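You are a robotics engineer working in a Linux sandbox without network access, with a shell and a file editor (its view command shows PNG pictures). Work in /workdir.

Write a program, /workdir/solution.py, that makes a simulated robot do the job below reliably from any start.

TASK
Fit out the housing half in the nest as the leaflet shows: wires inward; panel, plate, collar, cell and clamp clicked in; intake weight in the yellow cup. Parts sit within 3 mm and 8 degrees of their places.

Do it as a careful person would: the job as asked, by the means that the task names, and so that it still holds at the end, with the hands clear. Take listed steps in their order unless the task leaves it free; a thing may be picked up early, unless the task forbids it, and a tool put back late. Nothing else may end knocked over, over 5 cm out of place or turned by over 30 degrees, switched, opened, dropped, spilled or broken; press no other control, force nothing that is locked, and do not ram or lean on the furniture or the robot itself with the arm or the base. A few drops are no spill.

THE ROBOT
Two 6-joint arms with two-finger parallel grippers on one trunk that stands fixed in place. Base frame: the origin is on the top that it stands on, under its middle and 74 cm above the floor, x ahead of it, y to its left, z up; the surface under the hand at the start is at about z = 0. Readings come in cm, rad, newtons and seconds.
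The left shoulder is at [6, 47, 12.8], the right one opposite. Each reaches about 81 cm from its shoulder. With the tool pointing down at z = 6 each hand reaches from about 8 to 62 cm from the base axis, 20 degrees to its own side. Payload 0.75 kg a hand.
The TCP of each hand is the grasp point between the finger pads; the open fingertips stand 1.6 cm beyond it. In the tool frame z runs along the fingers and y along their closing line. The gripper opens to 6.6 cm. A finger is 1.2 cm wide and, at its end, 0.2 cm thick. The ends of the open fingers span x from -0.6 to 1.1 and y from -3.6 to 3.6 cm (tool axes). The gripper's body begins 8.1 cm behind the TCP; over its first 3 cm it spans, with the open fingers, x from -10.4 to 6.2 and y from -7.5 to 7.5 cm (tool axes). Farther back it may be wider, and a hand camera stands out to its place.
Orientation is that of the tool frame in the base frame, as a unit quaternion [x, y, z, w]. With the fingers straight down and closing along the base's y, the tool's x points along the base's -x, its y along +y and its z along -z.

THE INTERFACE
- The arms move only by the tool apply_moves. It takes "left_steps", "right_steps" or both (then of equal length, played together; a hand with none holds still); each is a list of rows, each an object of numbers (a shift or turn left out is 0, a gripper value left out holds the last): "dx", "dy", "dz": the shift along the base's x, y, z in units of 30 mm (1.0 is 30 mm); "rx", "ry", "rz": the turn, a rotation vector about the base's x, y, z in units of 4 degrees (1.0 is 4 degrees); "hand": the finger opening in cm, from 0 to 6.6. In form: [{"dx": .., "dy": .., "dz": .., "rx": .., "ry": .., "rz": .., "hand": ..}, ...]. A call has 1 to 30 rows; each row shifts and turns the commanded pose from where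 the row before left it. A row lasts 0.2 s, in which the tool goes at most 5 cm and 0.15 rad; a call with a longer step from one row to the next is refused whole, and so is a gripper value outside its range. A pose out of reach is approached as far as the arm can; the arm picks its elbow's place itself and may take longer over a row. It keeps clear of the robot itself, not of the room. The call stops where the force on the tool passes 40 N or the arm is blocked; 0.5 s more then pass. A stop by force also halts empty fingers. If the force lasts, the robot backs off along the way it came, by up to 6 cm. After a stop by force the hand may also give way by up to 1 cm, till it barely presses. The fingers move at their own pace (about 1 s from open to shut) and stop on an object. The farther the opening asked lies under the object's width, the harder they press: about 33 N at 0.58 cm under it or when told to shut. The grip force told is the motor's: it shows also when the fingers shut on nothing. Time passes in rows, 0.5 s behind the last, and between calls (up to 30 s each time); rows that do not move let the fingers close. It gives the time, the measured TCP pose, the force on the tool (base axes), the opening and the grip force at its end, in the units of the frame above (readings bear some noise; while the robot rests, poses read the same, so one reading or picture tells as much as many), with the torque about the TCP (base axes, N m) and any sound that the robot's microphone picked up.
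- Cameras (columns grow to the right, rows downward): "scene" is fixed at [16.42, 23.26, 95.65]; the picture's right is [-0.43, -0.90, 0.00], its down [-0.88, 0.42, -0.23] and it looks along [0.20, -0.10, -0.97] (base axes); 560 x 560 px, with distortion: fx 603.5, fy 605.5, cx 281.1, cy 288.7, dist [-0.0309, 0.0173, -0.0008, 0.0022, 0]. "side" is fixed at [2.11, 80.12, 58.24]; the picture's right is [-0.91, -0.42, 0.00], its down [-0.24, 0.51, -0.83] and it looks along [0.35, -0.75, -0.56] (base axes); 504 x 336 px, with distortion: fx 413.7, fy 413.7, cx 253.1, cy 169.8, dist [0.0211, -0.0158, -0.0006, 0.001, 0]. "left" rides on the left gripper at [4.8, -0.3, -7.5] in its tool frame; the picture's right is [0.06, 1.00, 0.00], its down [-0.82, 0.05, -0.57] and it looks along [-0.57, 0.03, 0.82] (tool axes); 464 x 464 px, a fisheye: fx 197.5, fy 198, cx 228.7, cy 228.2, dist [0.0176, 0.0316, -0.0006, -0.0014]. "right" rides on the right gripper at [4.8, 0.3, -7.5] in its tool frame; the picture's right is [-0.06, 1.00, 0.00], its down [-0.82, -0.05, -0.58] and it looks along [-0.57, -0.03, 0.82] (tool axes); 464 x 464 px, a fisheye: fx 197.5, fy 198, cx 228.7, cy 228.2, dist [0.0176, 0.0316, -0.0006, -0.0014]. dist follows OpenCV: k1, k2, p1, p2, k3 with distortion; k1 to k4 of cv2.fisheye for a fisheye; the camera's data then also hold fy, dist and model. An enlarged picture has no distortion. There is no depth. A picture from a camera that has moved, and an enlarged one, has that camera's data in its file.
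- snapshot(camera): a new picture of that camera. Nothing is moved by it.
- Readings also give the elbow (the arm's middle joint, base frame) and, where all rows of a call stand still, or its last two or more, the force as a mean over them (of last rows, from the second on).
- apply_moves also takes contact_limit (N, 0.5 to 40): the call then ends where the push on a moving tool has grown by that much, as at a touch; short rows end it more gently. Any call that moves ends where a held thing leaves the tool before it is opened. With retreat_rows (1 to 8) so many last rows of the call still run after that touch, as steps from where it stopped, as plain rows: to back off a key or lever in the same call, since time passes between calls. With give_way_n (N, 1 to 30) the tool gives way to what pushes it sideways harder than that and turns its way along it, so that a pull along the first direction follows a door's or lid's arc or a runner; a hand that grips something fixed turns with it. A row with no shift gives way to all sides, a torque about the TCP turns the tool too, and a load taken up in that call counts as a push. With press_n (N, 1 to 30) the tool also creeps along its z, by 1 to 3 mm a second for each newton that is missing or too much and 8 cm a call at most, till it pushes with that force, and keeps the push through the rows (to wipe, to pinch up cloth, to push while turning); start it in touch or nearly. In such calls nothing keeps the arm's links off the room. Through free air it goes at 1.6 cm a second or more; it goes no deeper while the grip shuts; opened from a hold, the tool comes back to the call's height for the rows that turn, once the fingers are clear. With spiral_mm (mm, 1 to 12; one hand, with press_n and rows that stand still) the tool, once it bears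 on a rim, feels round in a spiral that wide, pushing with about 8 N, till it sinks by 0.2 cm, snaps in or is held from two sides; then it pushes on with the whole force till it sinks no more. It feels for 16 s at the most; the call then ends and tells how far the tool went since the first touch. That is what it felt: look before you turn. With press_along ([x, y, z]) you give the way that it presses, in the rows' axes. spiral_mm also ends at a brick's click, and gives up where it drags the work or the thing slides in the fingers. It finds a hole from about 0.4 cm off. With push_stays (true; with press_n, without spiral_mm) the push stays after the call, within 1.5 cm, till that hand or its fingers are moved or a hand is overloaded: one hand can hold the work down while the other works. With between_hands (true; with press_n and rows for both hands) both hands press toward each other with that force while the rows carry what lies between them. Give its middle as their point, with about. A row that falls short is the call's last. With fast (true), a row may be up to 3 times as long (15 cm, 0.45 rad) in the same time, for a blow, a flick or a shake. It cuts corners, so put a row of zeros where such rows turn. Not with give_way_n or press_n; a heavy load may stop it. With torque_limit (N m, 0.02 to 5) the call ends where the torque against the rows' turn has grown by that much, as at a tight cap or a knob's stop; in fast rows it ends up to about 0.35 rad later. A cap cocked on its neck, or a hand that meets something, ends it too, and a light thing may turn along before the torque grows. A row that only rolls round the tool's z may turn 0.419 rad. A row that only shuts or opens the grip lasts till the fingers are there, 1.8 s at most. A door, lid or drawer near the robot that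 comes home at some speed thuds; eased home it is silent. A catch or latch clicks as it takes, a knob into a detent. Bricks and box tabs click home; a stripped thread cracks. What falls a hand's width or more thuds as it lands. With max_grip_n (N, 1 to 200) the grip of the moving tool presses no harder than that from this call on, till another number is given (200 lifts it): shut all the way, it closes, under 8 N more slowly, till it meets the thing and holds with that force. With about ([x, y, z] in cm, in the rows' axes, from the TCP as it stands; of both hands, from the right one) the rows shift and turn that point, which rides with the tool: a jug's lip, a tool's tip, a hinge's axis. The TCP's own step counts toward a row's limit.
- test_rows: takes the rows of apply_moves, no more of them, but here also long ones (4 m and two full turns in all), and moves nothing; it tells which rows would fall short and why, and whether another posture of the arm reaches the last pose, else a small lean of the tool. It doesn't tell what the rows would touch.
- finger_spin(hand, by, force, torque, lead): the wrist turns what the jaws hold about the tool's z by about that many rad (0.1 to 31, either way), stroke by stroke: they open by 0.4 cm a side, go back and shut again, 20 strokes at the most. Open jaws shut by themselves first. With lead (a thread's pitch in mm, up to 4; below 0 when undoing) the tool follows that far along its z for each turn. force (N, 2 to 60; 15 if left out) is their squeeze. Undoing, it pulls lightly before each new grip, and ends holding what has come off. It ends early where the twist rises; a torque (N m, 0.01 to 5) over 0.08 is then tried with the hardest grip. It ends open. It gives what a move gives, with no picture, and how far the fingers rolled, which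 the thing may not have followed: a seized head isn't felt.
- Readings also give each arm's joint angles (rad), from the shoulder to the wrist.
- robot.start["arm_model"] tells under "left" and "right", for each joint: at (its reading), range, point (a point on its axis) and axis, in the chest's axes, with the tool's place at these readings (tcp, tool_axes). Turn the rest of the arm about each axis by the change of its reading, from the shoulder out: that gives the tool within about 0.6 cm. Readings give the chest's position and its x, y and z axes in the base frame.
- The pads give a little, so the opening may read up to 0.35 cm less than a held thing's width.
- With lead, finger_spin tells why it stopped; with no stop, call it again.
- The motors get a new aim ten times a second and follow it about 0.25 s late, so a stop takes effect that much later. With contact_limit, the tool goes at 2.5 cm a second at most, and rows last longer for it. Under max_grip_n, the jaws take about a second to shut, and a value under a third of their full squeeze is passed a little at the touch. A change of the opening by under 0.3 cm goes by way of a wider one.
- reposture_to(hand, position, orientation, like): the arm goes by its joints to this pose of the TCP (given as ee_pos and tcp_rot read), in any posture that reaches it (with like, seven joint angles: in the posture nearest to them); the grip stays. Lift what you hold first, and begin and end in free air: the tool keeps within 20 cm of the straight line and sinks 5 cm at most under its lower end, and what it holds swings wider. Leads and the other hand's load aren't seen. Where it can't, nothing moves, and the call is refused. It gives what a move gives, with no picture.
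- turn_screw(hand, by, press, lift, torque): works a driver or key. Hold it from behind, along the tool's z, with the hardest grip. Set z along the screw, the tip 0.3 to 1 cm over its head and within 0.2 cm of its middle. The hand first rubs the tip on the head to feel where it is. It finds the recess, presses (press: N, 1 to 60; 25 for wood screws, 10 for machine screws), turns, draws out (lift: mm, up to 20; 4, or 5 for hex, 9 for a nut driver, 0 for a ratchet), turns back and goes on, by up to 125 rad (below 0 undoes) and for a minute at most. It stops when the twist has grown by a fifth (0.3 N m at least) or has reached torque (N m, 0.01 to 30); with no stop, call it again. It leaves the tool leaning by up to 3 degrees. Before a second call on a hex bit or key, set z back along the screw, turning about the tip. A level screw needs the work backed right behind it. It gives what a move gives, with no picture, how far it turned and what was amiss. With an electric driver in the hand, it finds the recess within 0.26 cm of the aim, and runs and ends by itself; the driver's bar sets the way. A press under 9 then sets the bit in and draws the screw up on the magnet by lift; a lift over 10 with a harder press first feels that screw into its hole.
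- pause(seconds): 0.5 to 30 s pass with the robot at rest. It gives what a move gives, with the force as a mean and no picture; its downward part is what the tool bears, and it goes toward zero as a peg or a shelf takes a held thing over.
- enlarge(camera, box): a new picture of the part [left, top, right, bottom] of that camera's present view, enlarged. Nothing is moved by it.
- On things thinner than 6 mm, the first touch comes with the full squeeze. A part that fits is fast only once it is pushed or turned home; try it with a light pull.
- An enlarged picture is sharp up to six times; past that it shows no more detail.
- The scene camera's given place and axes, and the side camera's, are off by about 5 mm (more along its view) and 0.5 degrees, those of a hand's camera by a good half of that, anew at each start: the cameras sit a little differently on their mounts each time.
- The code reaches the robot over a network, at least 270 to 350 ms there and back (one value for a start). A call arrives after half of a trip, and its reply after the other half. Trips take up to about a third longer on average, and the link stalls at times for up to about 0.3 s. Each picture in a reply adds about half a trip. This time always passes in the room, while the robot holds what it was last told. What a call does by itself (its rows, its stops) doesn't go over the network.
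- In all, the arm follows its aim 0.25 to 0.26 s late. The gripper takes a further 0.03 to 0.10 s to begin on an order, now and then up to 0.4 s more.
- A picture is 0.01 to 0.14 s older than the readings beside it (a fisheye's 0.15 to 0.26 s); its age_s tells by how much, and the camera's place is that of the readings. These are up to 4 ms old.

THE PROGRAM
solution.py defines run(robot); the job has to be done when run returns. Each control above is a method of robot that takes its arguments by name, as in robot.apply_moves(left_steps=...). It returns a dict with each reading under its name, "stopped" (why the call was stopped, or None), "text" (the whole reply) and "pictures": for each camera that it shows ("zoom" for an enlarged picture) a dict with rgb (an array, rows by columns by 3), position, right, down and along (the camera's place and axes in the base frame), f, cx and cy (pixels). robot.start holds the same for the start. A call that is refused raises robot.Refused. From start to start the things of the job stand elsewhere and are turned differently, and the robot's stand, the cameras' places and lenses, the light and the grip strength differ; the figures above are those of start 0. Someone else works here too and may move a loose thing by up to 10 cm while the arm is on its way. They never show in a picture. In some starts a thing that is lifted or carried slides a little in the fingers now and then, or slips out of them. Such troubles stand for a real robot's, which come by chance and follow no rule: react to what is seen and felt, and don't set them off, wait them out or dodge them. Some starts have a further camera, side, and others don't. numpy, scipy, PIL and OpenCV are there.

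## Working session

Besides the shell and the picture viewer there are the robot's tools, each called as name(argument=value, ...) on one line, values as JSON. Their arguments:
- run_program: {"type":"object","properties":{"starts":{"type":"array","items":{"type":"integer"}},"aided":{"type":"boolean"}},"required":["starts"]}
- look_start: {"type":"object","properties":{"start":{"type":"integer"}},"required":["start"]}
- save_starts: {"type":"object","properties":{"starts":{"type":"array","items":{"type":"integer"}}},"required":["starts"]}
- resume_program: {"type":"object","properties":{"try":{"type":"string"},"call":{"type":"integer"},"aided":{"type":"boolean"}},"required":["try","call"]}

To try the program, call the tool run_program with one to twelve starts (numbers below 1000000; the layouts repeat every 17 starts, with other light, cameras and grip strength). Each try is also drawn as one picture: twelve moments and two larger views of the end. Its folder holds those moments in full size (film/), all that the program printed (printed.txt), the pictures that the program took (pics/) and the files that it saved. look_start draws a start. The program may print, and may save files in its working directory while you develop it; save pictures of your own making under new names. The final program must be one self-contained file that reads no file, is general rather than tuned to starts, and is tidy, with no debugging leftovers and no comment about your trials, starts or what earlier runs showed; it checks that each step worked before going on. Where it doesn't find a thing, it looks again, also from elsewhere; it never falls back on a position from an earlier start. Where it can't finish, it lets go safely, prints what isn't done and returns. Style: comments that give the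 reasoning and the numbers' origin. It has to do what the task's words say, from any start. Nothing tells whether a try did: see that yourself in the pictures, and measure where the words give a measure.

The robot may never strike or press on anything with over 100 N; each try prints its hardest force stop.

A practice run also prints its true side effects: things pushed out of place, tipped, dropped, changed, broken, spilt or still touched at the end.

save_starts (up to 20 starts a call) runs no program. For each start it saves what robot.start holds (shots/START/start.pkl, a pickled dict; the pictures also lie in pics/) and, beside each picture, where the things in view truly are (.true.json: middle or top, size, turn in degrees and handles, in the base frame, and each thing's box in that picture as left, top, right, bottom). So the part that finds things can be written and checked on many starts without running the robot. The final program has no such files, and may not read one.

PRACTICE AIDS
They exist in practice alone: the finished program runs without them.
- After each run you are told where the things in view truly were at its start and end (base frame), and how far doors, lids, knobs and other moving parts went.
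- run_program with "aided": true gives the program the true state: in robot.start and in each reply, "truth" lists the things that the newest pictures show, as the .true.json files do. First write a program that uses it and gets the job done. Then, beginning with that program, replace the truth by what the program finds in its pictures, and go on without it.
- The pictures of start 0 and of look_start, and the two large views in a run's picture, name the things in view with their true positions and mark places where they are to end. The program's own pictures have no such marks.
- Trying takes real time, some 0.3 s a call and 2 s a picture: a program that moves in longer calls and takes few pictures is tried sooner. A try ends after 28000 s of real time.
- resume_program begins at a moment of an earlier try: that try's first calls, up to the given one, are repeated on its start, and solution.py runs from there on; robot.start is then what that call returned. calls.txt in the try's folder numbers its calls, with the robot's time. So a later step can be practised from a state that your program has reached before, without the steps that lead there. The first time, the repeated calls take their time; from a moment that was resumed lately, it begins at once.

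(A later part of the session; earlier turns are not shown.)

```bash
cd /workdir && cat src/c_models.py src/d_arm.py
```

```text
# ---------------------------------------------------------------- the things
# All sizes are in cm, measured in close-up pictures. The nest's frame has its origin on the axis of
# the seated housing's barrel, at the height of its rim; y runs along the barrel toward the panel's
# slot and x away from the handle. Each part's own frame is turned like the nest's once it is seated.
TABLE, BOARD = -3, -2


def box(x0, x1, y0, y1, z0, z1):
    return np.array([[x, y, z] for x in (x0, x1) for y in (y0, y1) for z in (z0, z1)], float)


def rectangle(x0, x1, y0, y1):
    return [(x0, y0), (x1, y0), (x1, y1), (x0, y1)]


def rings(axis, *levels, middle=(0, 0, 0), count=24):
    """Circles round an axis, one for each (place on the axis, radius)."""
    angle = np.arange(count) * 2 * np.pi / count
    circles = [np.column_stack([np.full(count, at), r * np.cos(angle), r * np.sin(angle)]) for at, r in levels]
    return np.roll(np.vstack(circles), axis, 1) + middle


def oval(y, wide, high, angles=np.arange(48) * 7.5):
    """The barrel's cross-section, a superellipse of power 2.5."""
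    c, s = np.cos(np.radians(angles)), np.sin(np.radians(angles))
    r = (np.abs(c) ** 2.5 + np.abs(s) ** 2.5) ** -.4
    return np.column_stack([wide * r * c, np.full(len(r), y), high * r * s])


def rounded(corners, radii):
    """A polygon with its corners rounded."""
    corners, path = np.array(corners, float), []
    for i, (corner, radius) in enumerate(zip(corners, radii)):
        a, b = unit(corners[i - 1] - corner), unit(corners[(i + 1) % len(corners)] - corner)
        half = np.arccos(a @ b) / 2
        centre = corner + unit(a + b) * radius / np.sin(half)
        first, last = (corner + way * radius / np.tan(half) - centre for way in (a, b))
        path += [centre + radius * unit((1 - t) * first + t * last) for t in np.linspace(0, 1, 8 if radius else 1)]
    return path


def wall(path, top=0., thick=.19):
    """Both edges of a thin wall's top."""
    line = np.column_stack([path, np.full(len(path), top)])
    legs = unit(np.diff(line, axis=0))
    aside = np.cross(unit(np.vstack([legs[:1], legs[1:] + legs[:-1], legs[-1:]])), [0, 0, thick / 2])
    return [Line(line + aside, 'white'), Line((line - aside)[::-1], 'white')]


def cradle_boxes():
    """The cradles on the tray: saddles with a horn at each end for the round parts, slots for the ovals."""
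    boxes = [box(9.6, 12.8, y - .15, y + .15, BOARD, -1) for y in (-10.05, -8.95, 8.9, 10)]
    for x0, x1, y, top in ((9.6, 12.8, 3.6, -.3), (9.6, 12.8, -.6, -.3), (5.2, 7.2, 5.5, -.6), (5.2, 7.2, 2, -.6)):
        boxes += [box(*xs, y - .28, y + .28, BOARD, z) for xs, z in (((x0, x1), -1.25), ((x0, x0 + .3), top), ((x1 - .3, x1), top))]
    return boxes + [box(8, 9.2, *ys, BOARD, z) for ys, z in (((-7.4, -4.2), -1.25), ((-7.4, -7.1), -.6), ((-4.5, -4.2), -.6))]


def nest_model():
    # The blue stops are chamfered toward the housing: each has a foot and a narrower top.
    stops = [((3.2, 4.2, 4, 7), (.3, 0, 0, 0)), ((3.2, 4.2, -8, -5), (.3, 0, 0, 0)),
             ((-1.18, 1.18, 10.1, 11.16), (0, 0, .3, 0)), ((-1.18, 1.18, -11.16, -10.11), (0, 0, 0, -.3)),
             ((-4.18, -3.19, -3.58, -1.24), (0, -.3, 0, 0)), ((-16.08, -15.06, 4, 8), (0, -.3, 0, 0))]
    model = [Body(np.vstack([box(*foot, BOARD, -1.07), box(*np.add(foot, chamfer), -1, -.54)]), 'blue')
             for foot, chamfer in stops]
    model += [Body(box(*pad, BOARD, -1.48), 'blue') for pad in ((-5.96, -4.61, 6.44, 8.75), (-14.65, -13.71, 2.62, 8.77))]
    model += [Body(box(*side, BOARD, -1.16), 'yellow', lambda p: p[:, 1] < -12.6)
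              for side in ((-7.61, -7.24, -15.76, -12.4), (-4.73, -4.36, -15.76, -12.4), (-7.61, -4.36, -15.76, -15.39))]
    model += [Body(box(-7.55, -4.42, -15.7, -12.3, BOARD, -1.7), 'yellow', lambda p: p[:, 1] > 0)]
    model += [Body(rings(2, (BOARD, .36), (-1.72, .36), middle=(x, y, 0), count=12), 'white')
              for x in (-15.2, 3.31, 18.23) for y in (-15.81, 11.2)]
    model += [Body(piece) for piece in cradle_boxes()]
    tray = [Line([[x, y, BOARD] for x in xs], 'black') for xs, y in (((4.5, 19), -16.76), ((19, 4.5), 12.17))]
    return model + tray + [Line([[x, y, BOARD] for x, y in BOARD_RIM + BOARD_RIM[:1]], 'brown')]


def housing_model():
    model = [Line([[3.276, -1.2, 0], [3.276, 7.96, 0]], 'white')]
    for x, y0, y1 in ((3.01, -10, -1.4), (3.01, 8.16, 9.6), (-3.01, -10, -7.3), (-3.01, -4.3, .1)):
        model += wall([[x, y0], [x, y1]])
    for x in (-2.92, 2.92):                                                             # the rim's four ends
        model += [Line([[x + .17, 10.28, 0], [x - .17, 10.28, 0]], 'white'), Line([[x - .17, -10, 0], [x + .17, -10, 0]], 'white')]
    model += wall(HANDLE) + wall(HANDLE_HOLE + HANDLE_HOLE[:1])
    for side in (-1, 1):
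        model += wall([[side * 1.43, -2.17], [side * 1.43, 4.52]], -.29, .12)           # the pump's box
        model += wall([[-3.4, -5.72 + side * 1.31], [-1.85, -5.72 + side * 1.31]], 0, .1)  # the collar's seat
    model += wall([[-12.68, 6.1], [-12.68, 9.1]], -.4, .1) + wall([[-7.1, 5.9], [-7.1, 8.8]], -.4, .1)
    model += wall([[-12.6, 7.14], [-7.2, 7.14]], -.625, .1)                             # the cell's pocket
    for y in (-9.929, -9.124, 9.024, 9.9):                                              # the ribs of both slots
        arc = oval(y, 2.8, 1.52, np.arange(202, 340, 7.5))
        model += [Line(arc - [0, .06, 0], 'white'), Line((arc + [0, .06, 0])[::-1], 'white')]
    holes = ((2.396, 8.625), (-2.39, 8.625), (2.242, -.32), (2.288, -8.5), (-2.297, -8.5), (-3.79, 7.177),
             (-3.596, 1.187), (-14.08, 8.273), (-13.782, 2.178))
    model += [Body(rings(2, (-.2, .097), (-.19, .097), middle=(x, y, 0), count=10), 'dark') for x, y in holes]
    shell = (np.vstack([oval(y, 3.1, 2, np.arange(180, 361, 15)) for y in (-10, 9.9)]),
             box(-15, -3, 5.8, 9.5, -1.6, 0), box(-13, -3, .4, 2.2, -1.2, 0), box(-15, -13.3, 2, 6, -1.4, 0))
    return model + [Body(corners, hollow=True) for corners in shell]


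def clamp_model():
    """A U: its back, two legs, and two shoulders that round its inside. Shadow blurs the edge of its feet."""
    sections = [[(-1.8, 1.27), (-1.8, 1.45), (-1.65, 1.6), (1.65, 1.6), (1.8, 1.45), (1.8, 1.27)]]
    for side in (-1, 1):
        sections += [np.multiply(rectangle(1.55, 1.8, -.9, 1.45), [side, 1]), np.multiply([(1.6, -.1), (.5, 1.35), (1.6, 1.35)], [side, 1])]
    return [Body([(x, y, z) for x, z in section for y in (-.8, .8)], 'black', lambda p: p[:, 2] > -.85) for section in sections]


def finger_model(side):
    """A finger of the shut gripper in the tool's frame: its wedge, and the linkage behind it, which only hides."""
    wedge = ((1.6, (.1, 1.1), (.01, .16)), (-3, (-.61, 2.04), (.01, 2.09)))
    linkage = ((-3, (-1, 2.1), (.1, 2.2)), (-3.5, (-1, 2.1), (0, 3.1)), (-8, (-1, 2.2), (0, 3)))
    return [Body([[x, side * y, z] for z, xs, ys in levels for x in xs for y in ys], tint, lambda p: p[:, 2] > -.8)
            for levels, tint in ((wedge, 'dark'), (linkage, None))]


BOARD_RIM = [(4.24, -16.76), (4.24, 12.17), (-16.12, 12.17), (-16.12, -16.76)]
HANDLE = rounded([[-3.2, 8.82], [-14.894, 9.583], [-14.894, 1.06], [-3.2, .322]], [0, .41, 2.72, 0])
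HANDLE_HOLE = rounded([[-4.209, 1.799], [-4.209, 5.658], [-13.562, 6.064], [-13.562, 2.203]], [1.23, 1.45, 1.14, 2.08])
MODELS = dict(
    nest=nest_model(),
    housing=housing_model(),
    finger=finger_model(1),
    thumb=finger_model(-1),
    palm=[Body(box(-10.4, 2, -7.5, 7.5, -11, -7.4))],
    cell=[Body(rings(0, (-2.52, .62), (-2.42, .715), (2.42, .715), (2.52, .62)), 'purple')],
    # The motor's steel mirrors what is round it, so only the white head and its black seal have sure edges.
    # The start of the blue tube, off the axis, shows how the pump is rolled.
    pump=[Body(rings(1, (-1.83, 1), (-1.6, 1.23), (4.1, 1.23)), 'white', lambda p: p[:, 1] < 1),
          Ring(rings(1, (-1.03, 1.25)), 'dark', -1), Ring(rings(1, (-.86, 1.25)), 'dark', 1),
          Body(rings(1, (-5.3, .45), (-3.5, .57), (-1.9, .3), count=8)),
          Body(rings(1, (-3.4, .3), (-2.82, .3), middle=(.63, 0, .4), count=12), 'blue', lambda p: p[:, 1] > -3.35)],
    collar=[Body(rings(0, (-.85, 1.226), (.61, 1.226)), 'white'), Body(rings(0, (.61, 1.358), (.86, 1.358)), 'white')],
    clamp=clamp_model(),
    weight=[Body(rings(1, *[(.72 * np.sin(a), .72 * np.cos(a)) for a in np.linspace(-1.4, 1.4, 9)], count=16), 'white'),
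            Body(rings(1, (.5, .33), (1.45, .3), count=12), 'white', lambda p: p[:, 1] < 1.4)],
    # The green board and the yellow ring tell which face of an oval has the wires.
    panel=[Body(np.vstack([oval(y, 2.82, 1.71) for y in (-.285, .285)]), 'white'),
           Line([(x, -.3, z) for x, z in rectangle(-1.1, 2.1, -1, 1.2) + [(-1.1, -1)]], 'dark', (0, -1, 0), True)],
    plate=[Body(np.vstack([oval(y, 2.82, 1.71) for y in (-.233, .233)]), 'white'),
           Line(rings(1, (.25, 1.25)), 'yellow', (0, 1, 0), True)],
    # Only to keep clear of: the board with the tray, the leaflet that leans behind it, and the other kit.
    room=[Body(box(*size)) for size in ((-16.12, 19.2, -16.76, 12.17, TABLE, BOARD), (19.5, 22, -50, 35, TABLE, 4),
                                        (22, 45, -50, 35, TABLE, 25), (-14, 19, -50, -20, TABLE, 4.5))])
# The tray is screwed on beside the nest; its cradles hold the wired parts like this.
CRADLES = dict(cell=shift(6.21, 3.79, -.51) @ turn('z', -90), pump=shift(11.2), collar=shift(8.76, -5.8),
               weight=shift(5.19, -14.125, -1.255), panel=shift(11.24, 9.455, -.03), plate=shift(11.2, -9.49))
# The places that the leaflet shows, in the housing's frame (the weight's is in the nest's).
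PLACES = dict(housing=shift(), cell=shift(-9.9, 8.2, -.5), pump=shift(), collar=shift(-2.44, -5.76), clamp=shift(0, 1.3),
              weight=shift(-6, -14.1, -1.27), panel=shift(0, 9.46), plate=shift(0, -9.52))
# Outlines from above, to spot things in a wide picture.
SHAPES = dict(nest=('brown', [(BOARD_RIM, 1)]),
              housing=('white', [(rectangle(-3.1, 3.1, -10, 9.9), 1), (HANDLE, 1), (HANDLE_HOLE, 0)]),
              clamp=('black', [(rectangle(-1.8, 1.8, -.8, .8), 1)]))


def attitudes(z, y, x):
    """All turns about z, then y, then x by the listed degrees."""
    return [turn('ZYX', (a, b, c)) for a in z for b in y for c in x]


# How a part may be turned after a fall of a few centimetres, from level at the heading that it had.
# Wires and tubes keep a part from swinging right round; a round part's roll does not show.
ATTITUDES = dict(cell=attitudes(range(-80, 91, 10), range(-30, 31, 10), [0]),
                 pump=attitudes(range(-140, 141, 10), [0], range(-30, 31, 10)),
                 collar=attitudes(range(-90, 91, 15), range(-90, 91, 15), [0]),
                 clamp=attitudes(range(-84, 91, 12), (-20, 0, 20), range(-110, 111, 22)),
                 weight=attitudes(range(-60, 61, 10), [0], range(-30, 31, 15)),
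                 panel=attitudes(range(-72, 73, 12), (-20, 0, 20), range(-120, 121, 15)))
ATTITUDES['plate'] = ATTITUDES['panel']


def relief(things):
    """How high these things stand over each 2 mm square of the table, out to 50 cm from the nest's origin."""
    heights, pieces = np.full((500, 500), TABLE, np.float32), []
    for name, pose in dict(things, room=np.eye(4)).items():
        for piece in MODELS[name]:
            corners = put(pose, piece.corners)
            # The housing's floor is at least 1.2 cm under its rim.
            pieces.append((corners[:, 2].max() - 1.2 * (isinstance(piece, Body) and piece.hollow), corners, piece))
    for top, corners, piece in sorted(pieces, key=lambda entry: entry[0]):
        outline = np.int32(16 * (corners[:, :2] / .2 + 250))
        if isinstance(piece, Body):
            cv2.fillConvexPoly(heights, cv2.convexHull(outline), top, shift=4)
        else:
            cv2.polylines(heights, [outline], False, top, shift=4)
    return heights


def height_over(heights, points):
    """The least height of these points over a relief."""
    columns, rows = np.clip(np.round(points[:, :2] / .2).astype(int) + 250, 0, 499).T
    return (points[:, 2] - heights[rows, columns]).min()


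# ---------------------------------------------------------------- moving
class Trouble(Exception):
    """A step did not work out."""


JOINTS = [0, 1, 3, 4, 5, 6]  # the readings list seven angles; the third is a dummy
# Half the dead band that friction gives each joint (rad), from slow sweeps to and fro. A wobble of
# this size that dies away leaves every joint in the middle of its band, where it no longer creeps.
PLAY = np.array([4, 16, -18, 6, 9, 4]) * 1e-3
# How stiff each joint is (N m / rad), from the lag of the joints against the force while pressing.
STIFFNESS = np.array([150, 265, 230, 20, 37, 10])


class Arm:
    """One arm. Its readings are some degrees off, so it keeps an estimate of that error (an offset for
    each joint and one for the tool) that every look improves; all poses here are in the nest's frame."""

    def __init__(self, robot, side):
        self.robot, self.side = robot, side
        self.model = robot.start['arm_model'][side]
        self.chest_axes = np.transpose(robot.start['chest axes'])
        self.note(robot.start)
        self.aim = self.read.copy()
        # How far the tool rests from its command, and the variance of that in units of one landing's scatter.
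        self.sag, self.sag_doubt = np.zeros(6), 9.
        self.told_mount = inv(self.read) @ View(robot.start['pictures'][side]).told
        self.mount = self.told_mount
        self.base = np.eye(4)
        self.error = np.zeros(12)
        self.doubt = np.diag(np.r_[np.radians([1, 1.5, 1.5, 3, 3, 3]), .6, .6, .6, np.radians([1, 1, 1])] ** 2)
        self.held = self.width = None       # the name of the thing in the hand, and its width between the pads
        self.gripped = self.in_hand = None  # its pose in the tool's frame: as taken, and as last seen
        self.goal = None                    # where it is to be set down, if not in its place
        self.snapped = False                # whether a snap was heard since it was taken

    def note(self, reply):
        own = {key[len(self.side) + 1:]: value for key, value in reply.items() if key.startswith(self.side)}
        self.read = frame(Rotation.from_quat(own['tcp_rot']).as_matrix(), own['ee_pos'])
        self.angles = np.array(own['joint angles'])[JOINTS]
        self.gap, self.force = own['finger_gap'], np.array(own['ft_force'])

    def chain(self, angles):
        """The tool's pose (up to a fixed shift) and its Jacobian at these joint angles."""
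        pose, axes = frame(self.chest_axes), []
        for joint, angle in zip(JOINTS, angles):
            axis, point = unit(self.model['axis'][joint]), np.array(self.model['point'][joint])
            axes.append((pose[:3, :3] @ axis, put(pose, point)))
            pose = pose @ shift(*point) @ twist(np.r_[0, 0, 0, axis * (angle - self.model['at'][joint])]) @ shift(*-point)
        tool = pose @ frame(np.transpose(self.model['tool_axes']), self.model['tcp'])
        return tool, np.array([np.r_[np.cross(axis, tool[:3, 3] - point), axis] for axis, point in axes]).T

    def effect(self, angles):
        """How the twelve errors move the tool."""
        return np.hstack([self.chain(angles)[1], np.eye(6)])

    @property
    def pose(self):
        return self.base @ stepped(self.read, self.effect(self.angles) @ self.error)

    def is_at(self, pose, within):
        step = step_between(self.pose @ TIP, pose @ TIP)
        return np.linalg.norm(step * [1, 1, .5, 3, 3, 3]) < within

    def grips(self):
        """The pads give, so the opening may read up to 0.35 cm under the thing's width."""
        return max(self.width - .45, .15) < self.gap < self.width + .35

    def hiders(self):
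        parts = dict(finger_poses(self.pose, self.gap), palm=self.pose)
        return [(MODELS[name], pose) for name, pose in parts.items()]

    def solve(self, pose):
        """The joint angles and the reading with which the tool is truly at this pose, and how far it falls short."""
        angles, offset = self.angles, step_between(self.chain(self.angles)[0], self.read)
        for _ in range(40):
            reading = stepped(inv(self.base) @ pose, -self.effect(angles) @ self.error)
            tool, jacobian = self.chain(angles)
            short = step_between(stepped(tool, offset), reading)
            step = np.linalg.solve(jacobian, short)
            angles = angles + step / max(1, np.abs(step).max() / .2)
            if np.abs(step).max() < 1e-4:
                break
        return (angles + np.pi) % (2 * np.pi) - np.pi, reading, np.linalg.norm(short)

    def reaches(self, pose):
        """With a tenth of a radian to spare in each joint; twice that in the elbow, which goes soft when straight."""
        angles, _, short = self.solve(pose)
        low, high = np.array(self.model['range'])[JOINTS].T
        return short < .1 and ((angles > low + [.1, .1, .2, .1, .1, .1]) & (angles < high - .1)).all()

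    def aim_for(self, pose):
        """The command that brings the tool truly to this pose, and the arm's Jacobian there."""
        angles, reading, _ = self.solve(pose)
        return stepped(reading, self.sag), self.chain(angles)[1]

    def learn(self, pose, spread):
        """A Kalman step: the tool was seen at this pose, with this covariance (base axes, prior included)."""
        effect = self.effect(self.angles)
        prior = effect @ self.doubt @ effect.T
        gain = self.doubt @ effect.T @ np.linalg.inv(prior)
        self.doubt = self.doubt - gain @ (prior - spread) @ gain.T
        for _ in range(2):
            self.error = self.error + gain @ step_between(inv(self.base) @ self.pose, inv(self.base) @ pose)

    def rows(self, aims, gap):
        steps = [step_between(a, b) for a, b in zip([self.aim] + aims, aims)]
        rows = [dict(zip(('dx', 'dy', 'dz', 'rx', 'ry', 'rz'), [*step[:3] / 3, *np.degrees(step[3:]) / 4])) for step in steps]
        if gap is not None:
            rows[0]['hand'] = float(np.clip(gap, 0, 6.6))
        return rows

    def move(self, *goals, **options):
        """The wrist cannot roll all the way round, so a wide roll goes by a pose that has it half done."""
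        legs, start, roll = [], self.pose, self.angles[5]
        for goal in goals:
            end = self.solve(goal)[0][5]
            if abs(end - roll) > 2:
                half = frame(goal[:3, :3], (start[:3, 3] + goal[:3, 3]) / 2)
                legs.append(half @ turn('z', np.degrees(self.solve(half)[0][5] - (roll + end) / 2)))
            legs.append(goal)
            start, roll = goal, end
        move({self: legs}, **options)

    def press(self, goal, newtons, rows=10):
        """Push straight down toward a pose with about this force. The soft arm would skid outward under it,
        so the command leads by as much as the joints will give."""
        aim, jacobian = self.aim_for(goal)
        step = step_between(self.aim, stepped(aim, jacobian @ (jacobian[2] * -newtons / 100 / STIFFNESS)))
        aims = [stepped(self.aim, step * (row + 1) / rows + play(jacobian) * .6 * (-1) ** (row // 2)) for row in range(rows)]
        ease = [stepped(self.aim, step), stepped(self.aim, step), stepped(aim, step_between(aim, stepped(self.aim, step)) / 2), aim]
        drive({self: aims + ease})

    def fingers(self, gap, **options):
        drive({self: [self.aim] * 2}, gap, **options)

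    def picture(self, box=None):
        """A view of the hand's camera; it also tells where the tool was read at that moment."""
        view = take(self.robot, self.side, box)
        self.read = view.told @ inv(self.told_mount)
        view.pose, view.hiders = self.pose @ self.mount, self.hiders()
        return view


def finger_poses(tool, gap):
    return dict(finger=tool @ shift(y=gap / 2), thumb=tool @ shift(y=-gap / 2))


def play(jacobian):
    """The tool's step that takes every joint to the edge of its dead band. The bands grow with the load,
    that is with how far the arm is stretched out (the shoulder's lever, in cm)."""
    return jacobian @ PLAY * np.clip((abs(jacobian[2, 1]) / 52) ** 1.5, .85, 1.35)


def drive(routes, gap=None, **options):
    """Command one arm or both through their poses, one a row."""
    lead = next(iter(routes))
    for first in range(0, len(routes[lead]), 30):
        steps = {arm.side + '_steps': arm.rows(aims[first:first + 30], gap) for arm, aims in routes.items()}
        reply = lead.robot.apply_moves(**steps, **options)
        cut_short = reply['stopped'] or 'out of reach' in reply['text'] and 'a pose is out of reach'
        for arm, aims in routes.items():
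            before = arm.read
            arm.note(reply)
            arm.snapped |= 'snap' in reply['text']
            arm.aim = stepped(arm.read, arm.sag) if cut_short else aims[:first + 30][-1]
            # The error drifts as the arm moves: about 1 mm and 0.2 degrees in 3 cm.
            cm, degrees = apart(before, arm.read)
            arm.sag_doubt += (cm / 5) ** 2 + (degrees / 15) ** 2 + .03
            arm.doubt[6:, 6:] += spread_of(np.sqrt(.003 + .004 * cm + .001 * degrees), np.sqrt(.03 + .01 * cm + .004 * degrees))
        if cut_short:
            raise Trouble(cut_short)


def move(goals, speed=10, wobble=0., **options):
    """Bring each arm straight from goal to goal at `speed` cm/s; with `wobble`, shake the friction out at the end."""
    routes = {arm: [arm.aim] for arm in goals}
    for leg in zip(*goals.values()):
        aimed = {arm: arm.aim_for(goal) for arm, goal in zip(goals, leg)}
        steps = {arm: step_between(routes[arm][-1], aim) for arm, (aim, _) in aimed.items()}
        # A row may turn 0.15 rad; at the top speed of 15 cm/s, counting 22 cm for a radian keeps it under that.
        rows = int(max(max(np.linalg.norm(step[:3]), 22 * np.linalg.norm(step[3:])) for step in steps.values()) / (.2 * speed)) + 1
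        for arm, step in steps.items():
            routes[arm] += [stepped(routes[arm][-1], step * (row + 1) / rows) for row in range(rows)]
    if wobble:
        for arm, (aim, jacobian) in aimed.items():
            routes[arm] += [stepped(aim, play(jacobian) * wobble * size) for size in np.repeat(np.linspace(1, 0, 9) * (-1) ** np.arange(9), 2)]
    drive({arm: aims[1:] for arm, aims in routes.items()}, **options)
    if wobble:
        for arm in goals:
            gain = arm.sag_doubt / (arm.sag_doubt + 1)
            arm.sag, arm.sag_doubt = arm.sag + gain * (step_between(arm.read, arm.aim) - arm.sag), gain


def settle(goals, within=.15):
    """Let each arm come to rest at its pose in free air, `within` cm sideways and twice that in height.
    A landing scatters by about 0.8 mm, so it may take several. One that stays far off has met something."""
    sags = {arm: arm.sag for arm in goals}
    for landing, wobble in enumerate((1.3, 1.2, 1.1, 1.1, 1.2, 1.1, 1.1, 1.1)):
        if goals:
            move({arm: [goal] for arm, goal in goals.items()}, speed=4, wobble=wobble)
            goals = {arm: goal for arm, goal in goals.items() if not arm.is_at(goal, within)}
        for arm in goals:
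            if landing and np.linalg.norm((arm.sag - sags[arm])[:3]) > .7:
                arm.sag = sags[arm]
                raise Trouble(f'the {arm.side} hand has met something')


def take(robot, camera, box=None):
    if box is None:
        return View(robot.snapshot(camera=camera)['pictures'][camera])
    return View(robot.enlarge(camera=camera, box=box)['pictures']['zoom'])


def box_round(view, point, radius):
    """The square of a view that shows this much (cm) round a point; past six times, enlarging adds nothing."""
    size = np.array(view.rgb.shape[1::-1])
    half = int(np.clip(radius * view.scale(point), size.min() / 12, size.min() / 3))
    middle = np.clip(view.project(point), half, size - half).astype(int)
    return [int(v) for v in (*middle - half, *middle + half)]


# The middle of the fingertips' ends in the tool's frame.
TIP = shift(.3, 0, 1.6)


def hand(x, y, z, yaw=0, lean=0):
    """The tool's pose with the fingertips at this point, pointing down. With no yaw they close along y and the
    camera is on the -x side; `lean` tips them toward the camera, which then looks more steeply down."""
    return shift(x, y, z) @ turn('z', yaw) @ turn('y', lean) @ DOWN @ inv(TIP)
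```

```bash
cd /workdir && cat src/e_look.py src/f_hands.py
```

```text
# ---------------------------------------------------------------- looking
BENCH = (-30, 25, -35, 50)  # the part of the table, round the nest, that is searched for loose things
SEEN = .45  # a thing that is there shows 0.6 of its edges or more; chance lines up 0.4 at the most
# Beside its own shoulder each hand is out of the scene camera's way (base frame).
PARKS = dict(left=hand(16, 64, 28, yaw=-40), right=hand(22, -32, 28))


def levelled(pose, height):
    return shift(*pose[:2, 3], height) @ turn('z', heading(pose))


def distance(a, b):
    """Between two poses, as seen from above."""
    return np.linalg.norm((a - b)[:2, 3])


class Bench:
    """What is known of the things, and the ways to find out more."""

    def __init__(self, robot):
        self.robot = robot
        self.left, self.right = self.arms = Arm(robot, 'left'), Arm(robot, 'right')
        self.poses = {}      # where each resting thing was last seen
        self.level = set()   # those of them whose height and tilt are given by what they lie on
        self.inside = set()  # the parts that are seated in the housing
        self.last = {}       # where things were before they went out of sight

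    def expect(self, name, pose):
        self.poses[name] = pose
        self.level.add(name)

    def forget(self, name):
        self.level.discard(name)
        if name in self.poses:
            self.last[name] = self.poses.pop(name)

    def resting(self):
        """The poses of all that rests, with the parts that are seated in the housing."""
        inside = self.inside if 'housing' in self.poses else ()
        return {**self.poses, **{name: self.poses['housing'] @ PLACES[name] for name in inside}}

    def park(self, arm):
        if apart(arm.read, PARKS[arm.side])[0] > 5:
            if arm.pose[2, 3] < 9:
                # Back along the fingers first, away from the work, as far as the arm reaches.
                with suppress(Trouble):
                    arm.move(shift(z=max(5 - arm.pose[2, 3], 0)) @ arm.pose @ shift(z=-4), speed=6)
            arm.move(arm.base @ PARKS[arm.side], speed=15)

    def scene(self, point=None, radius=0):
        """The scene camera's view; with a point, the part round it, enlarged."""
        if point is None:
            self.wide = view = take(self.robot, 'scene')
        else:
            view = take(self.robot, 'scene', box_round(self.wide, point, radius))
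        view.pose = self.scene_pose
        return view

    def find_nest(self):
        view = take(self.robot, 'scene')
        spot = spots(view, *SHAPES['nest'], 1, (5, 60, -45, 60), .5, range(0, 180, 5), 1)[0] @ shift(z=-BOARD)
        ways = spot, spot @ shift(*2 * np.mean(BOARD_RIM, 0)) @ turn('z', 180)
        seen, share = fit_best([view], 'nest', ways, spread_of([1, 1, .7], [.5, .5, 3]), (1.2, .6, .3, .2))
        if share < .6:
            raise Trouble('the nest is not in sight')
        # What tilts the nest or lifts it off the table is the camera's own error.
        self.scene_pose = inv(seen) @ view.told
        ray = unit(seen[:3, 3] - view.told[:3, 3])
        place = seen[:3, 3] + ray * (-TABLE - seen[2, 3]) / ray[2]
        self.left.base = self.right.base = inv(shift(*place) @ turn('z', heading(seen)))
        for name, pose in dict(CRADLES, nest=np.eye(4)).items():
            self.expect(name, pose)

    def find(self, name):
        for arm in self.arms:
            self.park(arm)
        view = self.scene()
        if name == 'housing':
            self.find_housing(view)
        elif not (name == 'clamp' and self.find_on_table(view)):
            self.find_fallen(name)

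    def find_housing(self, view):
        """It lies on the table, 1 cm lower than in the nest, or tipped by the board or a stop under it."""
        guesses = [spot @ shift(z=.5) for spot in spots(view, *SHAPES['housing'], -1.5, BENCH, .4, range(0, 360, 5), 2)]
        pose, share = fit_best([view], 'housing', guesses, spread_of([1, 1, .4], [2, 2, 3]), (.6, .3, .2))
        if share < SEEN:
            raise Trouble('the housing is not in sight')
        self.poses['housing'] = pose

    def find_on_table(self, wide):
        """The clamp, on its feet or on its side. Black on dark green is faint from afar, so the likeliest spots are
        each enlarged. Tells whether it was found."""
        # Its origin is 0.9 cm over its feet and 0.8 cm from its sides.
        ways = [shift(z=height) @ turn('ZX', (yaw, tilt))
                for height, tilt, span in ((.9, 0, 90), (.8, 90, 180)) for yaw in range(-span, span, 10)]
        likeliest = spots(wide, *SHAPES['clamp'], TABLE + 2, BENCH, .2, range(-90, 90, 10), 24)
        free = relief(self.resting())
        likeliest = [spot for spot in likeliest if height_over(free, put(spot, box(-1, 1, -1, 1, -2, -2))) > -.1]
        for spot in [self.last[name] for name in self.last if name == 'clamp'] + likeliest[:8]:
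            spot = shift(*spot[:2, 3], TABLE)
            view = self.scene(spot[:3, 3] + [0, 0, 1], 7)
            guesses = hunt([view], 'clamp', [spot @ way for way in ways], lattice([4, 4, 0, 0, 0, 0], [.15] * 6), .15)
            # The shifts were across the line of sight; slide each guess along that line, back onto the table.
            sight = view.pose[:3, 3] - spot[:3, 3]
            guesses = [shift(*sight * (TABLE + .8 + .1 * guess[2, 2] - guess[2, 3]) / sight[2]) @ guess for guess in guesses[:5]]
            pose, share = fit_best([view], 'clamp', guesses, spread_of([.2, .2, .03], [.3, .3, 6]), (.25, .15, .1))
            if share > .75 and height_over(free, put(shift(*pose[:2, 3]), box(-1, 1, -1, 1, TABLE, TABLE))) > -.1:
                self.expect('clamp', pose)
                return True
        return False

    def find_fallen(self, name):
        """A part that has fallen lies within some 8 cm of where it was, at any height and tilt. The scene camera
        shows roughly where; with two slanting views from the hand, the whole pose shows."""
        if name not in self.last:
            raise Trouble(f'the {name} is not in sight')
        arm, spot = self.left, levelled(self.last[name], -.5)
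        others = {other: pose for other, pose in self.resting().items() if other not in ('nest', 'housing')}
        above = self.scene(spot[:3, 3], 11.5)
        above.hiders = [(MODELS[other], pose) for other, pose in others.items()]
        likely = hunt([above], name, [spot @ way for way in ATTITUDES[name][::2]], lattice([8, 8, 0, 0, 0, 0], [.25] * 6), .25)
        for _ in range(3):
            likely = [pose for pose in likely if all(distance(pose, other) > 1.2 for other in others.values())]
            if not likely:
                break
            middle = likely[0][:3, 3]
            others['tried', len(others)] = likely[0]
            self.park(arm)
            views = [self.scene(middle, 5)]
            for yaw in (-90, 0):
                # 4 cm back, the fingers are out of the way and the camera looks down at about 45 degrees.
                arm.move(hand(*middle[:2], 5, yaw, -8) @ shift(x=4), gap=6.6, speed=12)
                self.look(arm)
                views.append(arm.picture(box_round(self.near, middle, 5.5)))
            pose, share = self.pose_in(views, name, [shift(*middle - spot[:3, 3]) @ spot @ way for way in ATTITUDES[name]])
            if share > .55:
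                self.poses[name] = pose
                return
        raise Trouble(f'the {name} is not in sight')

    def pose_in(self, views, name, guesses):
        guesses = hunt(views, name, guesses, lattice([.8, .8, 2.1, 0, 0, 0], [.2, .2, .3, 1, 1, 1]), .2)
        for view in views:
            view.hiders = view.hiders + [(MODELS[other], pose) for other, pose in self.resting().items()]
        return fit_best(views, name, guesses[:10], spread_of(.3, 8), (.4, .25, .15, .1))

    def look(self, arm, focus=None, trusting=False):
        """Take pictures from the hand, and learn from them where the hand and the housing are. The thing in
        `focus` is enlarged and measured too. Returns the share of each thing's edges that agree."""
        doubt, self.near = arm.doubt.copy(), arm.picture()
        shares = self.locate(arm, [self.near], 'housing' if arm.held == 'housing' else None)
        if focus and focus != 'housing':
            pose = arm.pose @ arm.in_hand if focus == arm.held else self.poses[focus]
            close = arm.picture(box_round(self.near, pose[:3, 3], 4))
            arm.doubt = doubt
            shares = self.locate(arm, [self.near, close], focus, trusting)
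        return shares

    def see(self, arm, name, trusting=False):
        """Measure a thing. When `trusting`, a held thing is taken to sit in the fingers as it did."""
        if self.look(arm, name, trusting)[name] < SEEN and not trusting:
            self.forget(name)
            raise Trouble(f'the {name} is not where it should be')

    def freedom(self, arm, name, pose, trusting):
        """How a thing may have moved since it was last seen, and the moves to try if it has gone farther."""
        if name == arm.held:
            # Between flat pads a thing can only slide along them and turn about their closing line.
            # Such a turn does not show where that line is the axis of the round cell or collar.
            tilt = 0 if name in ('cell', 'collar') and abs(arm.gripped[1, 0]) > .9 else 3 if name == 'housing' else 1
            spread = spread_of([.15, .04, .08], [1, tilt + .01, 1.5]) * (.05 if trusting else 4 if name == 'housing' else 1)
            return Freedom([name], arm.pose @ TIP, spread), lattice([.9, 0, .9, 0, .42 * bool(tilt), 0], [.15, 1, .3, 1, .07, 1])
        # The housing is light and has play in the nest, so it may always have slid a little.
        cm, degrees, names = (.15, 1, [name, *self.inside]) if name == 'housing' else (.25, 4, [name])
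        tipped = spread_of(.3, 2) if name == 'housing' else spread_of(.15, 3)
        spread = spread_of([cm, cm, .03], [.3, .3, degrees]) if name in self.level else tipped
        farther = lattice([1.5, 1.5, 0, 0, 0, .07 * degrees], [.15, .15, 1, 1, 1, .018 * degrees])
        return Freedom(names, shift(*pose[:3, 3]), spread), farther

    def locate(self, arm, views, focus, trusting=False):
        tool, resting = arm.pose, self.resting()
        carried = {other.held: other.pose @ other.gripped for other in self.arms if other.held}
        poses = {**resting, **{name: pose for name, pose in carried.items() if name == focus}}
        hiders = self.left.hiders() + self.right.hiders() + [(MODELS[name], carried[name]) for name in set(carried) - {focus}]
        for view in views:
            view.pose, view.hiders = tool @ arm.mount, hiders
        loose = {name: self.freedom(arm, name, poses[name], trusting) for name in ('housing', focus) if name in poses}
        effect = arm.effect(arm.angles)
        prior = effect @ arm.doubt @ effect.T
        # An error of the hand shows as a move of all that rests, the other way.
        pivot = frame(arm.base[:3, :3], tool[:3, 3])
        freedoms = [freedom for freedom, _ in loose.values()] + [Freedom(list(resting), pivot, prior)]
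        moves = np.zeros((len(freedoms), 6))
        if len(views) > 1:
            match = fit(views, poses, freedoms, (.4, .25, .12, .07))
        else:
            # Any such error looks much like a turn of the camera, so only turns are tried: by all edges,
            # then by each thing's alone, in case another has moved.
            span, eye = np.clip(3 * np.sqrt(np.trace(prior[3:, 3:]) / 3) + .02, .05, .16), views[0].pose
            turns = lattice([0, 0, 0, span, span, .6 * span], [1, 1, 1, .016, .016, .03])
            matches = []
            for guides in (resting, *({name: pose} for name, pose in self.poses.items())):
                moves[-1] = untwist(inv(pivot) @ eye @ twist(search(views[0], guides, eye, turns, .35)) @ inv(eye) @ pivot)
                matches.append(fit(views, poses, freedoms, (.7, .45, .3, .15, .1), moves))
                if matches[-1].shares['nest'] > .65:
                    break
            match = max(matches, key=lambda match: match.counts.total())
        for index, (name, (freedom, farther)) in enumerate(loose.items()):
            if match.shares[name] < .6 and name == (focus or 'housing') and not trusting:
                moved = match.poses[name] @ inv(poses[name]) @ freedom.pivot
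                far = search(views[-1], {name: match.poses[name]}, moved, farther, .2)
                moves = match.moves.copy()
                moves[index] = untwist(twist(moves[index]) @ twist(far))
                wider = [*freedoms[:index], freedom._replace(spread=freedom.spread + np.diag(moves[index] ** 2)), *freedoms[index + 1:]]
                match = max(match, fit(views, poses, wider, (.3, .2, .12, .07), moves), key=lambda match: match.counts.total())
        back = inv(match.poses['nest'])
        arm.learn(back @ tool, match.spreads[-1])
        for name in loose:
            if match.shares[name] < SEEN and not trusting and name == focus:
                continue
            if name == arm.held:
                arm.in_hand = inv(tool) @ match.poses[name]
                # Small differences are the fit's own errors, and must not add up from look to look.
                if name == 'housing' or (np.array(apart(arm.in_hand, arm.gripped)) > [.3, 5]).any():
                    arm.gripped = arm.in_hand
            else:
                step = step_between(self.poses[name], back @ match.poses[name])
                self.poses[name] = stepped(self.poses[name], step * [1, 1, 0, 0, 0, 1] if name in self.level else step)
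        for view in views:
            view.pose = arm.pose @ arm.mount
        return match.shares

    def survey(self):
        """Measure all that rests once more, with the scene camera. Returns each thing's pose and share."""
        for arm in self.arms:
            self.park(arm)
        views = [self.scene(np.array([x, y, 0]), 8.5) for x, y in ((-2, -9), (0, 5), (-9, 5))]
        poses = self.resting()
        # From straight above, heights do not show; a part that has jumped out of its seat has moved aside too.
        freedoms = [Freedom([name, *self.inside] if name == 'housing' else [name], shift(*pose[:3, 3]),
                            spread_of([.15, .15, .01], [.1, .1, 2])) for name, pose in poses.items() if name != 'nest']
        match = fit(views, poses, freedoms + [Freedom(list(poses), np.eye(4), spread_of([.05, .05, .01], .05))], (.4, .3, .2, .12, .08))
        return {name: (inv(match.poses['nest']) @ match.poses[name], match.shares[name]) for name in poses}

    def calibrate(self, arm):
        """The camera sits some 3 mm off its told place. The black fingers over the brown board show by how much."""
        for gap in (6.6, 3):
            arm.fingers(gap)
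            view = arm.picture()
            view.pose = arm.mount
            view = arm.picture(box_round(view, TIP[:3, 3], 4.8))
            view.pose, view.hiders = arm.mount, []
            fingers = finger_poses(np.eye(4), arm.gap)
            start = search(view, fingers, arm.mount, lattice([.8, .8, .9, 0, 0, 0], [.1, .1, .3, 1, 1, 1]), .12)
            match = fit([view], fingers, [Freedom(fingers, arm.mount, spread_of(.5, .05))], (.25, .12, .06, .04), [start])
            if min(match.shares.values()) > .6:
                arm.mount = arm.mount @ inv(twist(match.moves[0]))
                return
        raise Trouble('the fingers are not in sight')


# ---------------------------------------------------------------- handling
# A hold is the tool's pose in a thing's frame, the thing's width between the pads, and how much less firm it is than the best.
Hold = namedtuple('Hold', 'grip width cost', defaults=[0])
# The holds for fitting. They keep the fingertips out of the housing's pockets and off the wires and tubes. The lean
# lets the camera see past the fingers, brings the far cradles within reach and parts the hands on pump and collar.
USUAL = dict(housing=Hold(hand(-7.5, 1.27, -1.1, -2.8), 1.5), cell=Hold(hand(0, -.3, .35, 90), 5.04),
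             pump=Hold(hand(0, 2.2, -.35, 90, 25), 2.42), collar=Hold(hand(0, .2, .6, -90, 25), 1.7),
             clamp=Hold(hand(0, .2, .5, -90, 25), 3.6), weight=Hold(hand(0, 2.3, -.3, -90), .6),
             panel=Hold(hand(.4, 0, 1.25, 180, 25), .57), plate=Hold(hand(.4, 0, 1.25, 180, 25), .47))
PALE = 'collar', 'panel', 'plate'


def holds(points, yaw, width, lean, depths, roll=0):
    """Holds round these points, with the fingertips so deep past them: facing either way, leaning by up to
    `lean` degrees, and rolled about the thing's y by up to `roll`. The first point and depth are the firmest."""
    return [Hold(turn('y', rolled) @ shift(*point) @ turn('ZY', (way, leant)) @ hand(0, 0, -depth), width,
                 3 * (depths[0] - depth) + .3 * points.index(point))
            for point in points for way in (yaw, yaw - 180) for leant in range(-lean, lean + 1, 5) for depth in depths
            for rolled in range(-roll, roll + 1, 10)]


# The holds for picking up a part that has fallen.
HOLDS = dict(
    cell=holds([(x, 0, 0) for x in (0, -1, 1)], 0, 1.43, 30, (.4, .2)) + holds([(0, 0, 0)], 90, 5.04, 25, (-.1, -.35)),
    pump=holds([(0, y, 0) for y in (2.2, 1.2, .2)], 90, 2.42, 25, (.4, .2), roll=90),
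    collar=holds([(0, 0, 0)], 90, 1.7, 25, (-.6,)) + holds([(-.2, 0, 0)], 0, 2.55, 90, (.4, .2)),
    clamp=holds([(0, 0, .5)], 90, 3.6, 140, (.3, 0, -.3)),
    weight=holds([(0, y, 0) for y in (2.3, 1.4)], 90, .62, 25, (.3, .15)),
    **{name: holds([(0, 0, 1.25)], 0, USUAL[name].width, 25, (0,)) + holds([(0, 0, 0)], 90, 5.64, 140, (.4, .2, 0, -.15))
       for name in ('panel', 'plate')})


def room(heights, tool, gap):
    """The least height of the gripper, its fingers this far open, over a relief."""
    # The body's span is that of the robot's description; each piece is felt along the lines between its corners.
    pieces = [put(tool, box(-10.4, 6.2, -7.5, 7.5, -11.1, -8.1))]
    pieces += [put(pose, body.corners) for name, pose in finger_poses(tool, gap).items() for body in MODELS[name]]
    part = np.linspace(0, .5, 8)[:, None, None, None]
    return height_over(heights, np.vstack([(part * corners + (1 - part) * corners[:, None]).reshape(-1, 3) for corners in pieces]))


def slant(tool):
    """Degrees between the fingers and straight down."""
    return np.degrees(np.arccos(np.clip(-tool[2, 2], -1, 1)))


class Hands(Bench):
    """Picking up, carrying and setting down."""

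    def relief(self, without):
        return relief({name: pose for name, pose in self.resting().items() if name != without})

    def pick(self, arm, name, hold, heights=(2.2,), opening=1.4):
        """Look at the thing from each of these heights, then take it."""
        def over(height):
            # The fingers come down beside the thing, as nearly from above as their closing line allows.
            tool = self.poses[name] @ hold.grip
            return shift(*height * unit([0, 0, 1] - tool[:3, 1] * tool[2, 1])) @ tool

        arm.move(over(heights[0]) @ shift(z=-3), over(heights[0]), wobble=1.3, gap=hold.width + opening)
        for height in heights[1:]:
            self.see(arm, name)
            settle({arm: over(height)}, .25)
        self.see(arm, name)
        if not arm.is_at(over(heights[-1]), .4):
            settle({arm: over(heights[-1])}, .25)
            self.see(arm, name)
        wanted = over(0)
        self.forget(name)
        settle({arm: wanted}, .15)
        arm.fingers(0)
        # The pads centre the thing and square it up; along them it stays where it was.
        offset = untwist(inv(arm.pose @ TIP) @ wanted @ TIP) * [1, 0, 1, 0, 1, 0]
        arm.held, arm.width, arm.goal, arm.snapped = name, hold.width, None, False
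        arm.gripped = arm.in_hand = TIP @ twist(offset) @ inv(hold.grip @ TIP)
        if not arm.grips():
            raise Trouble(f'the fingers missed the {name}')

    def let_go(self, arm, wider=.8):
        """Open a little, so as not to shove what stands near, and rise from the thing."""
        self.last[arm.held], arm.held = arm.pose @ arm.in_hand, None
        arm.fingers(arm.width + wider)
        self.withdraw(arm)

    def withdraw(self, arm):
        tool = arm.pose
        arm.move(shift(*4.5 * unit([0, 0, 1] - tool[:3, 1] * tool[2, 1])) @ tool, speed=5)

    def place(self, name):
        return PLACES[name] if name in ('housing', 'weight') else self.poses['housing'] @ PLACES[name]

    def over(self, arm, height, x=0, y=0):
        """The tool's pose that has the held thing so high over where it is bound for, and so far aside."""
        # The collar's flange has to pass the inner end of its seat, so it gets 1 mm of room on that side.
        goal = shift(.1 * (arm.held == 'collar')) @ self.place(arm.held) if arm.goal is None else arm.goal
        return shift(x, y, height) @ goal @ inv(arm.in_hand)

    def carry(self, arms, clear, *way):
        """Lift what the arms hold to the height `clear` over where it is bound for, and take it along a way
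        of (height, x, y) from there."""
        rises = {arm: self.over(arm, clear)[2, 3] - arm.pose[2, 3] for arm in arms}
        if max(rises.values()) > .2:
            move({arm: [shift(z=max(rise, 0)) @ arm.pose] for arm, rise in rises.items()}, speed=5)
        move({arm: [self.over(arm, *point) for point in way] for arm in arms}, speed=6, wobble=1.3)

    def bring(self, arms, heights, within=.1):
        """Lower what the arms hold by stages, with a look before each."""
        for height in heights:
            for arm in arms:
                if not arm.grips():
                    raise Trouble(f'the {arm.held} has left the fingers')
                if arm.goal is None:
                    # Over the white housing a white part shows too few edges to be measured anew.
                    self.see(arm, arm.held, trusting=arm.held in PALE)
                else:
                    self.look(arm, arm.held)
            settle({arm: self.over(arm, height) for arm in arms}, within if height == heights[-1] else .2)

    def set_down(self, arm, goal, gap=.15):
        """Take the held thing to a pose and let it go this high over it."""
        arm.goal = goal
        now = arm.pose @ arm.in_hand
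        if distance(now, goal) < 1.5 and apart(now, goal)[1] < 20:
            self.carry([arm], 1.3, [1.3])
            self.bring([arm], (gap,))
        else:
            # 4 cm over the housing's rim, the longest part clears all that is fitted.
            clear = max(4, min(now[2, 3] + 2.5, 5)) - goal[2, 3]
            self.carry([arm], clear, [clear], [2.4])
            self.bring([arm], (1.5, gap))
        self.let_go(arm)

    def lower(self, arm):
        """Set the held thing down on whatever is straight under it."""
        heights, pose = self.relief(arm.held), arm.pose @ arm.in_hand
        corners = put(pose, np.vstack([piece.corners for piece in MODELS[arm.held]]))
        fall = min(height_over(heights, corners), room(heights, arm.pose, arm.gap + .8)) - .2
        if fall > 0:
            arm.move(shift(z=-fall) @ arm.pose, speed=3)
        self.let_go(arm)

    def plan(self, name, goals):
        """The arm, hold and goal with which a part can be taken as it lies and set down, with the gripper clear
        of all else at both ends and as upright as may be. Each goal comes with a cost."""
        pose, heights, plans = self.poses[name], self.relief(name), []
        for hold in HOLDS[name]:
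            start = pose @ hold.grip
            if slant(start) < 60 and (spare := min(room(heights, start, hold.width + way) for way in (0, 1, 1.3))) > .05:
                for cost, goal in goals:
                    end = goal @ hold.grip
                    if slant(end) < 60 and room(heights, shift(z=.15) @ end, hold.width + .8) > .05:
                        # A hand that slants by 30 degrees is as unwelcome as 2 mm less room or a half turn.
                        cost += (slant(start) ** 2 + slant(end) ** 2) / 1000 + apart(start, end)[1] / 200
                        hidden = inv(hold.grip)[0, 3] < -1
                        plans.append((cost + hold.cost + hidden - 4 * min(spare, .3), hold, goal))
        for _, hold, goal in sorted(plans, key=lambda plan: plan[0]):
            ends = pose @ hold.grip, goal @ hold.grip
            for arm in self.arms:
                if all(arm.reaches(shift(z=z) @ end) for end in ends for z in (0, 4.5)) \
                        and abs(arm.solve(ends[0])[0][5] - arm.solve(ends[1])[0][5]) < 3:
                    return arm, hold, goal
        raise Trouble(f'the {name} lies out of the fingers\' reach')

    def shift_part(self, name, goals, gap=.15):
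        """Take a part as it lies and set it down at one of these goals. How it then lies has to be seen anew."""
        arm, hold, goal = self.plan(name, goals)
        for other in self.arms:
            if other is not arm:
                self.park(other)
        self.pick(arm, name, hold, (3.5, 2), opening=1)
        self.set_down(arm, goal, gap)
        return arm
```

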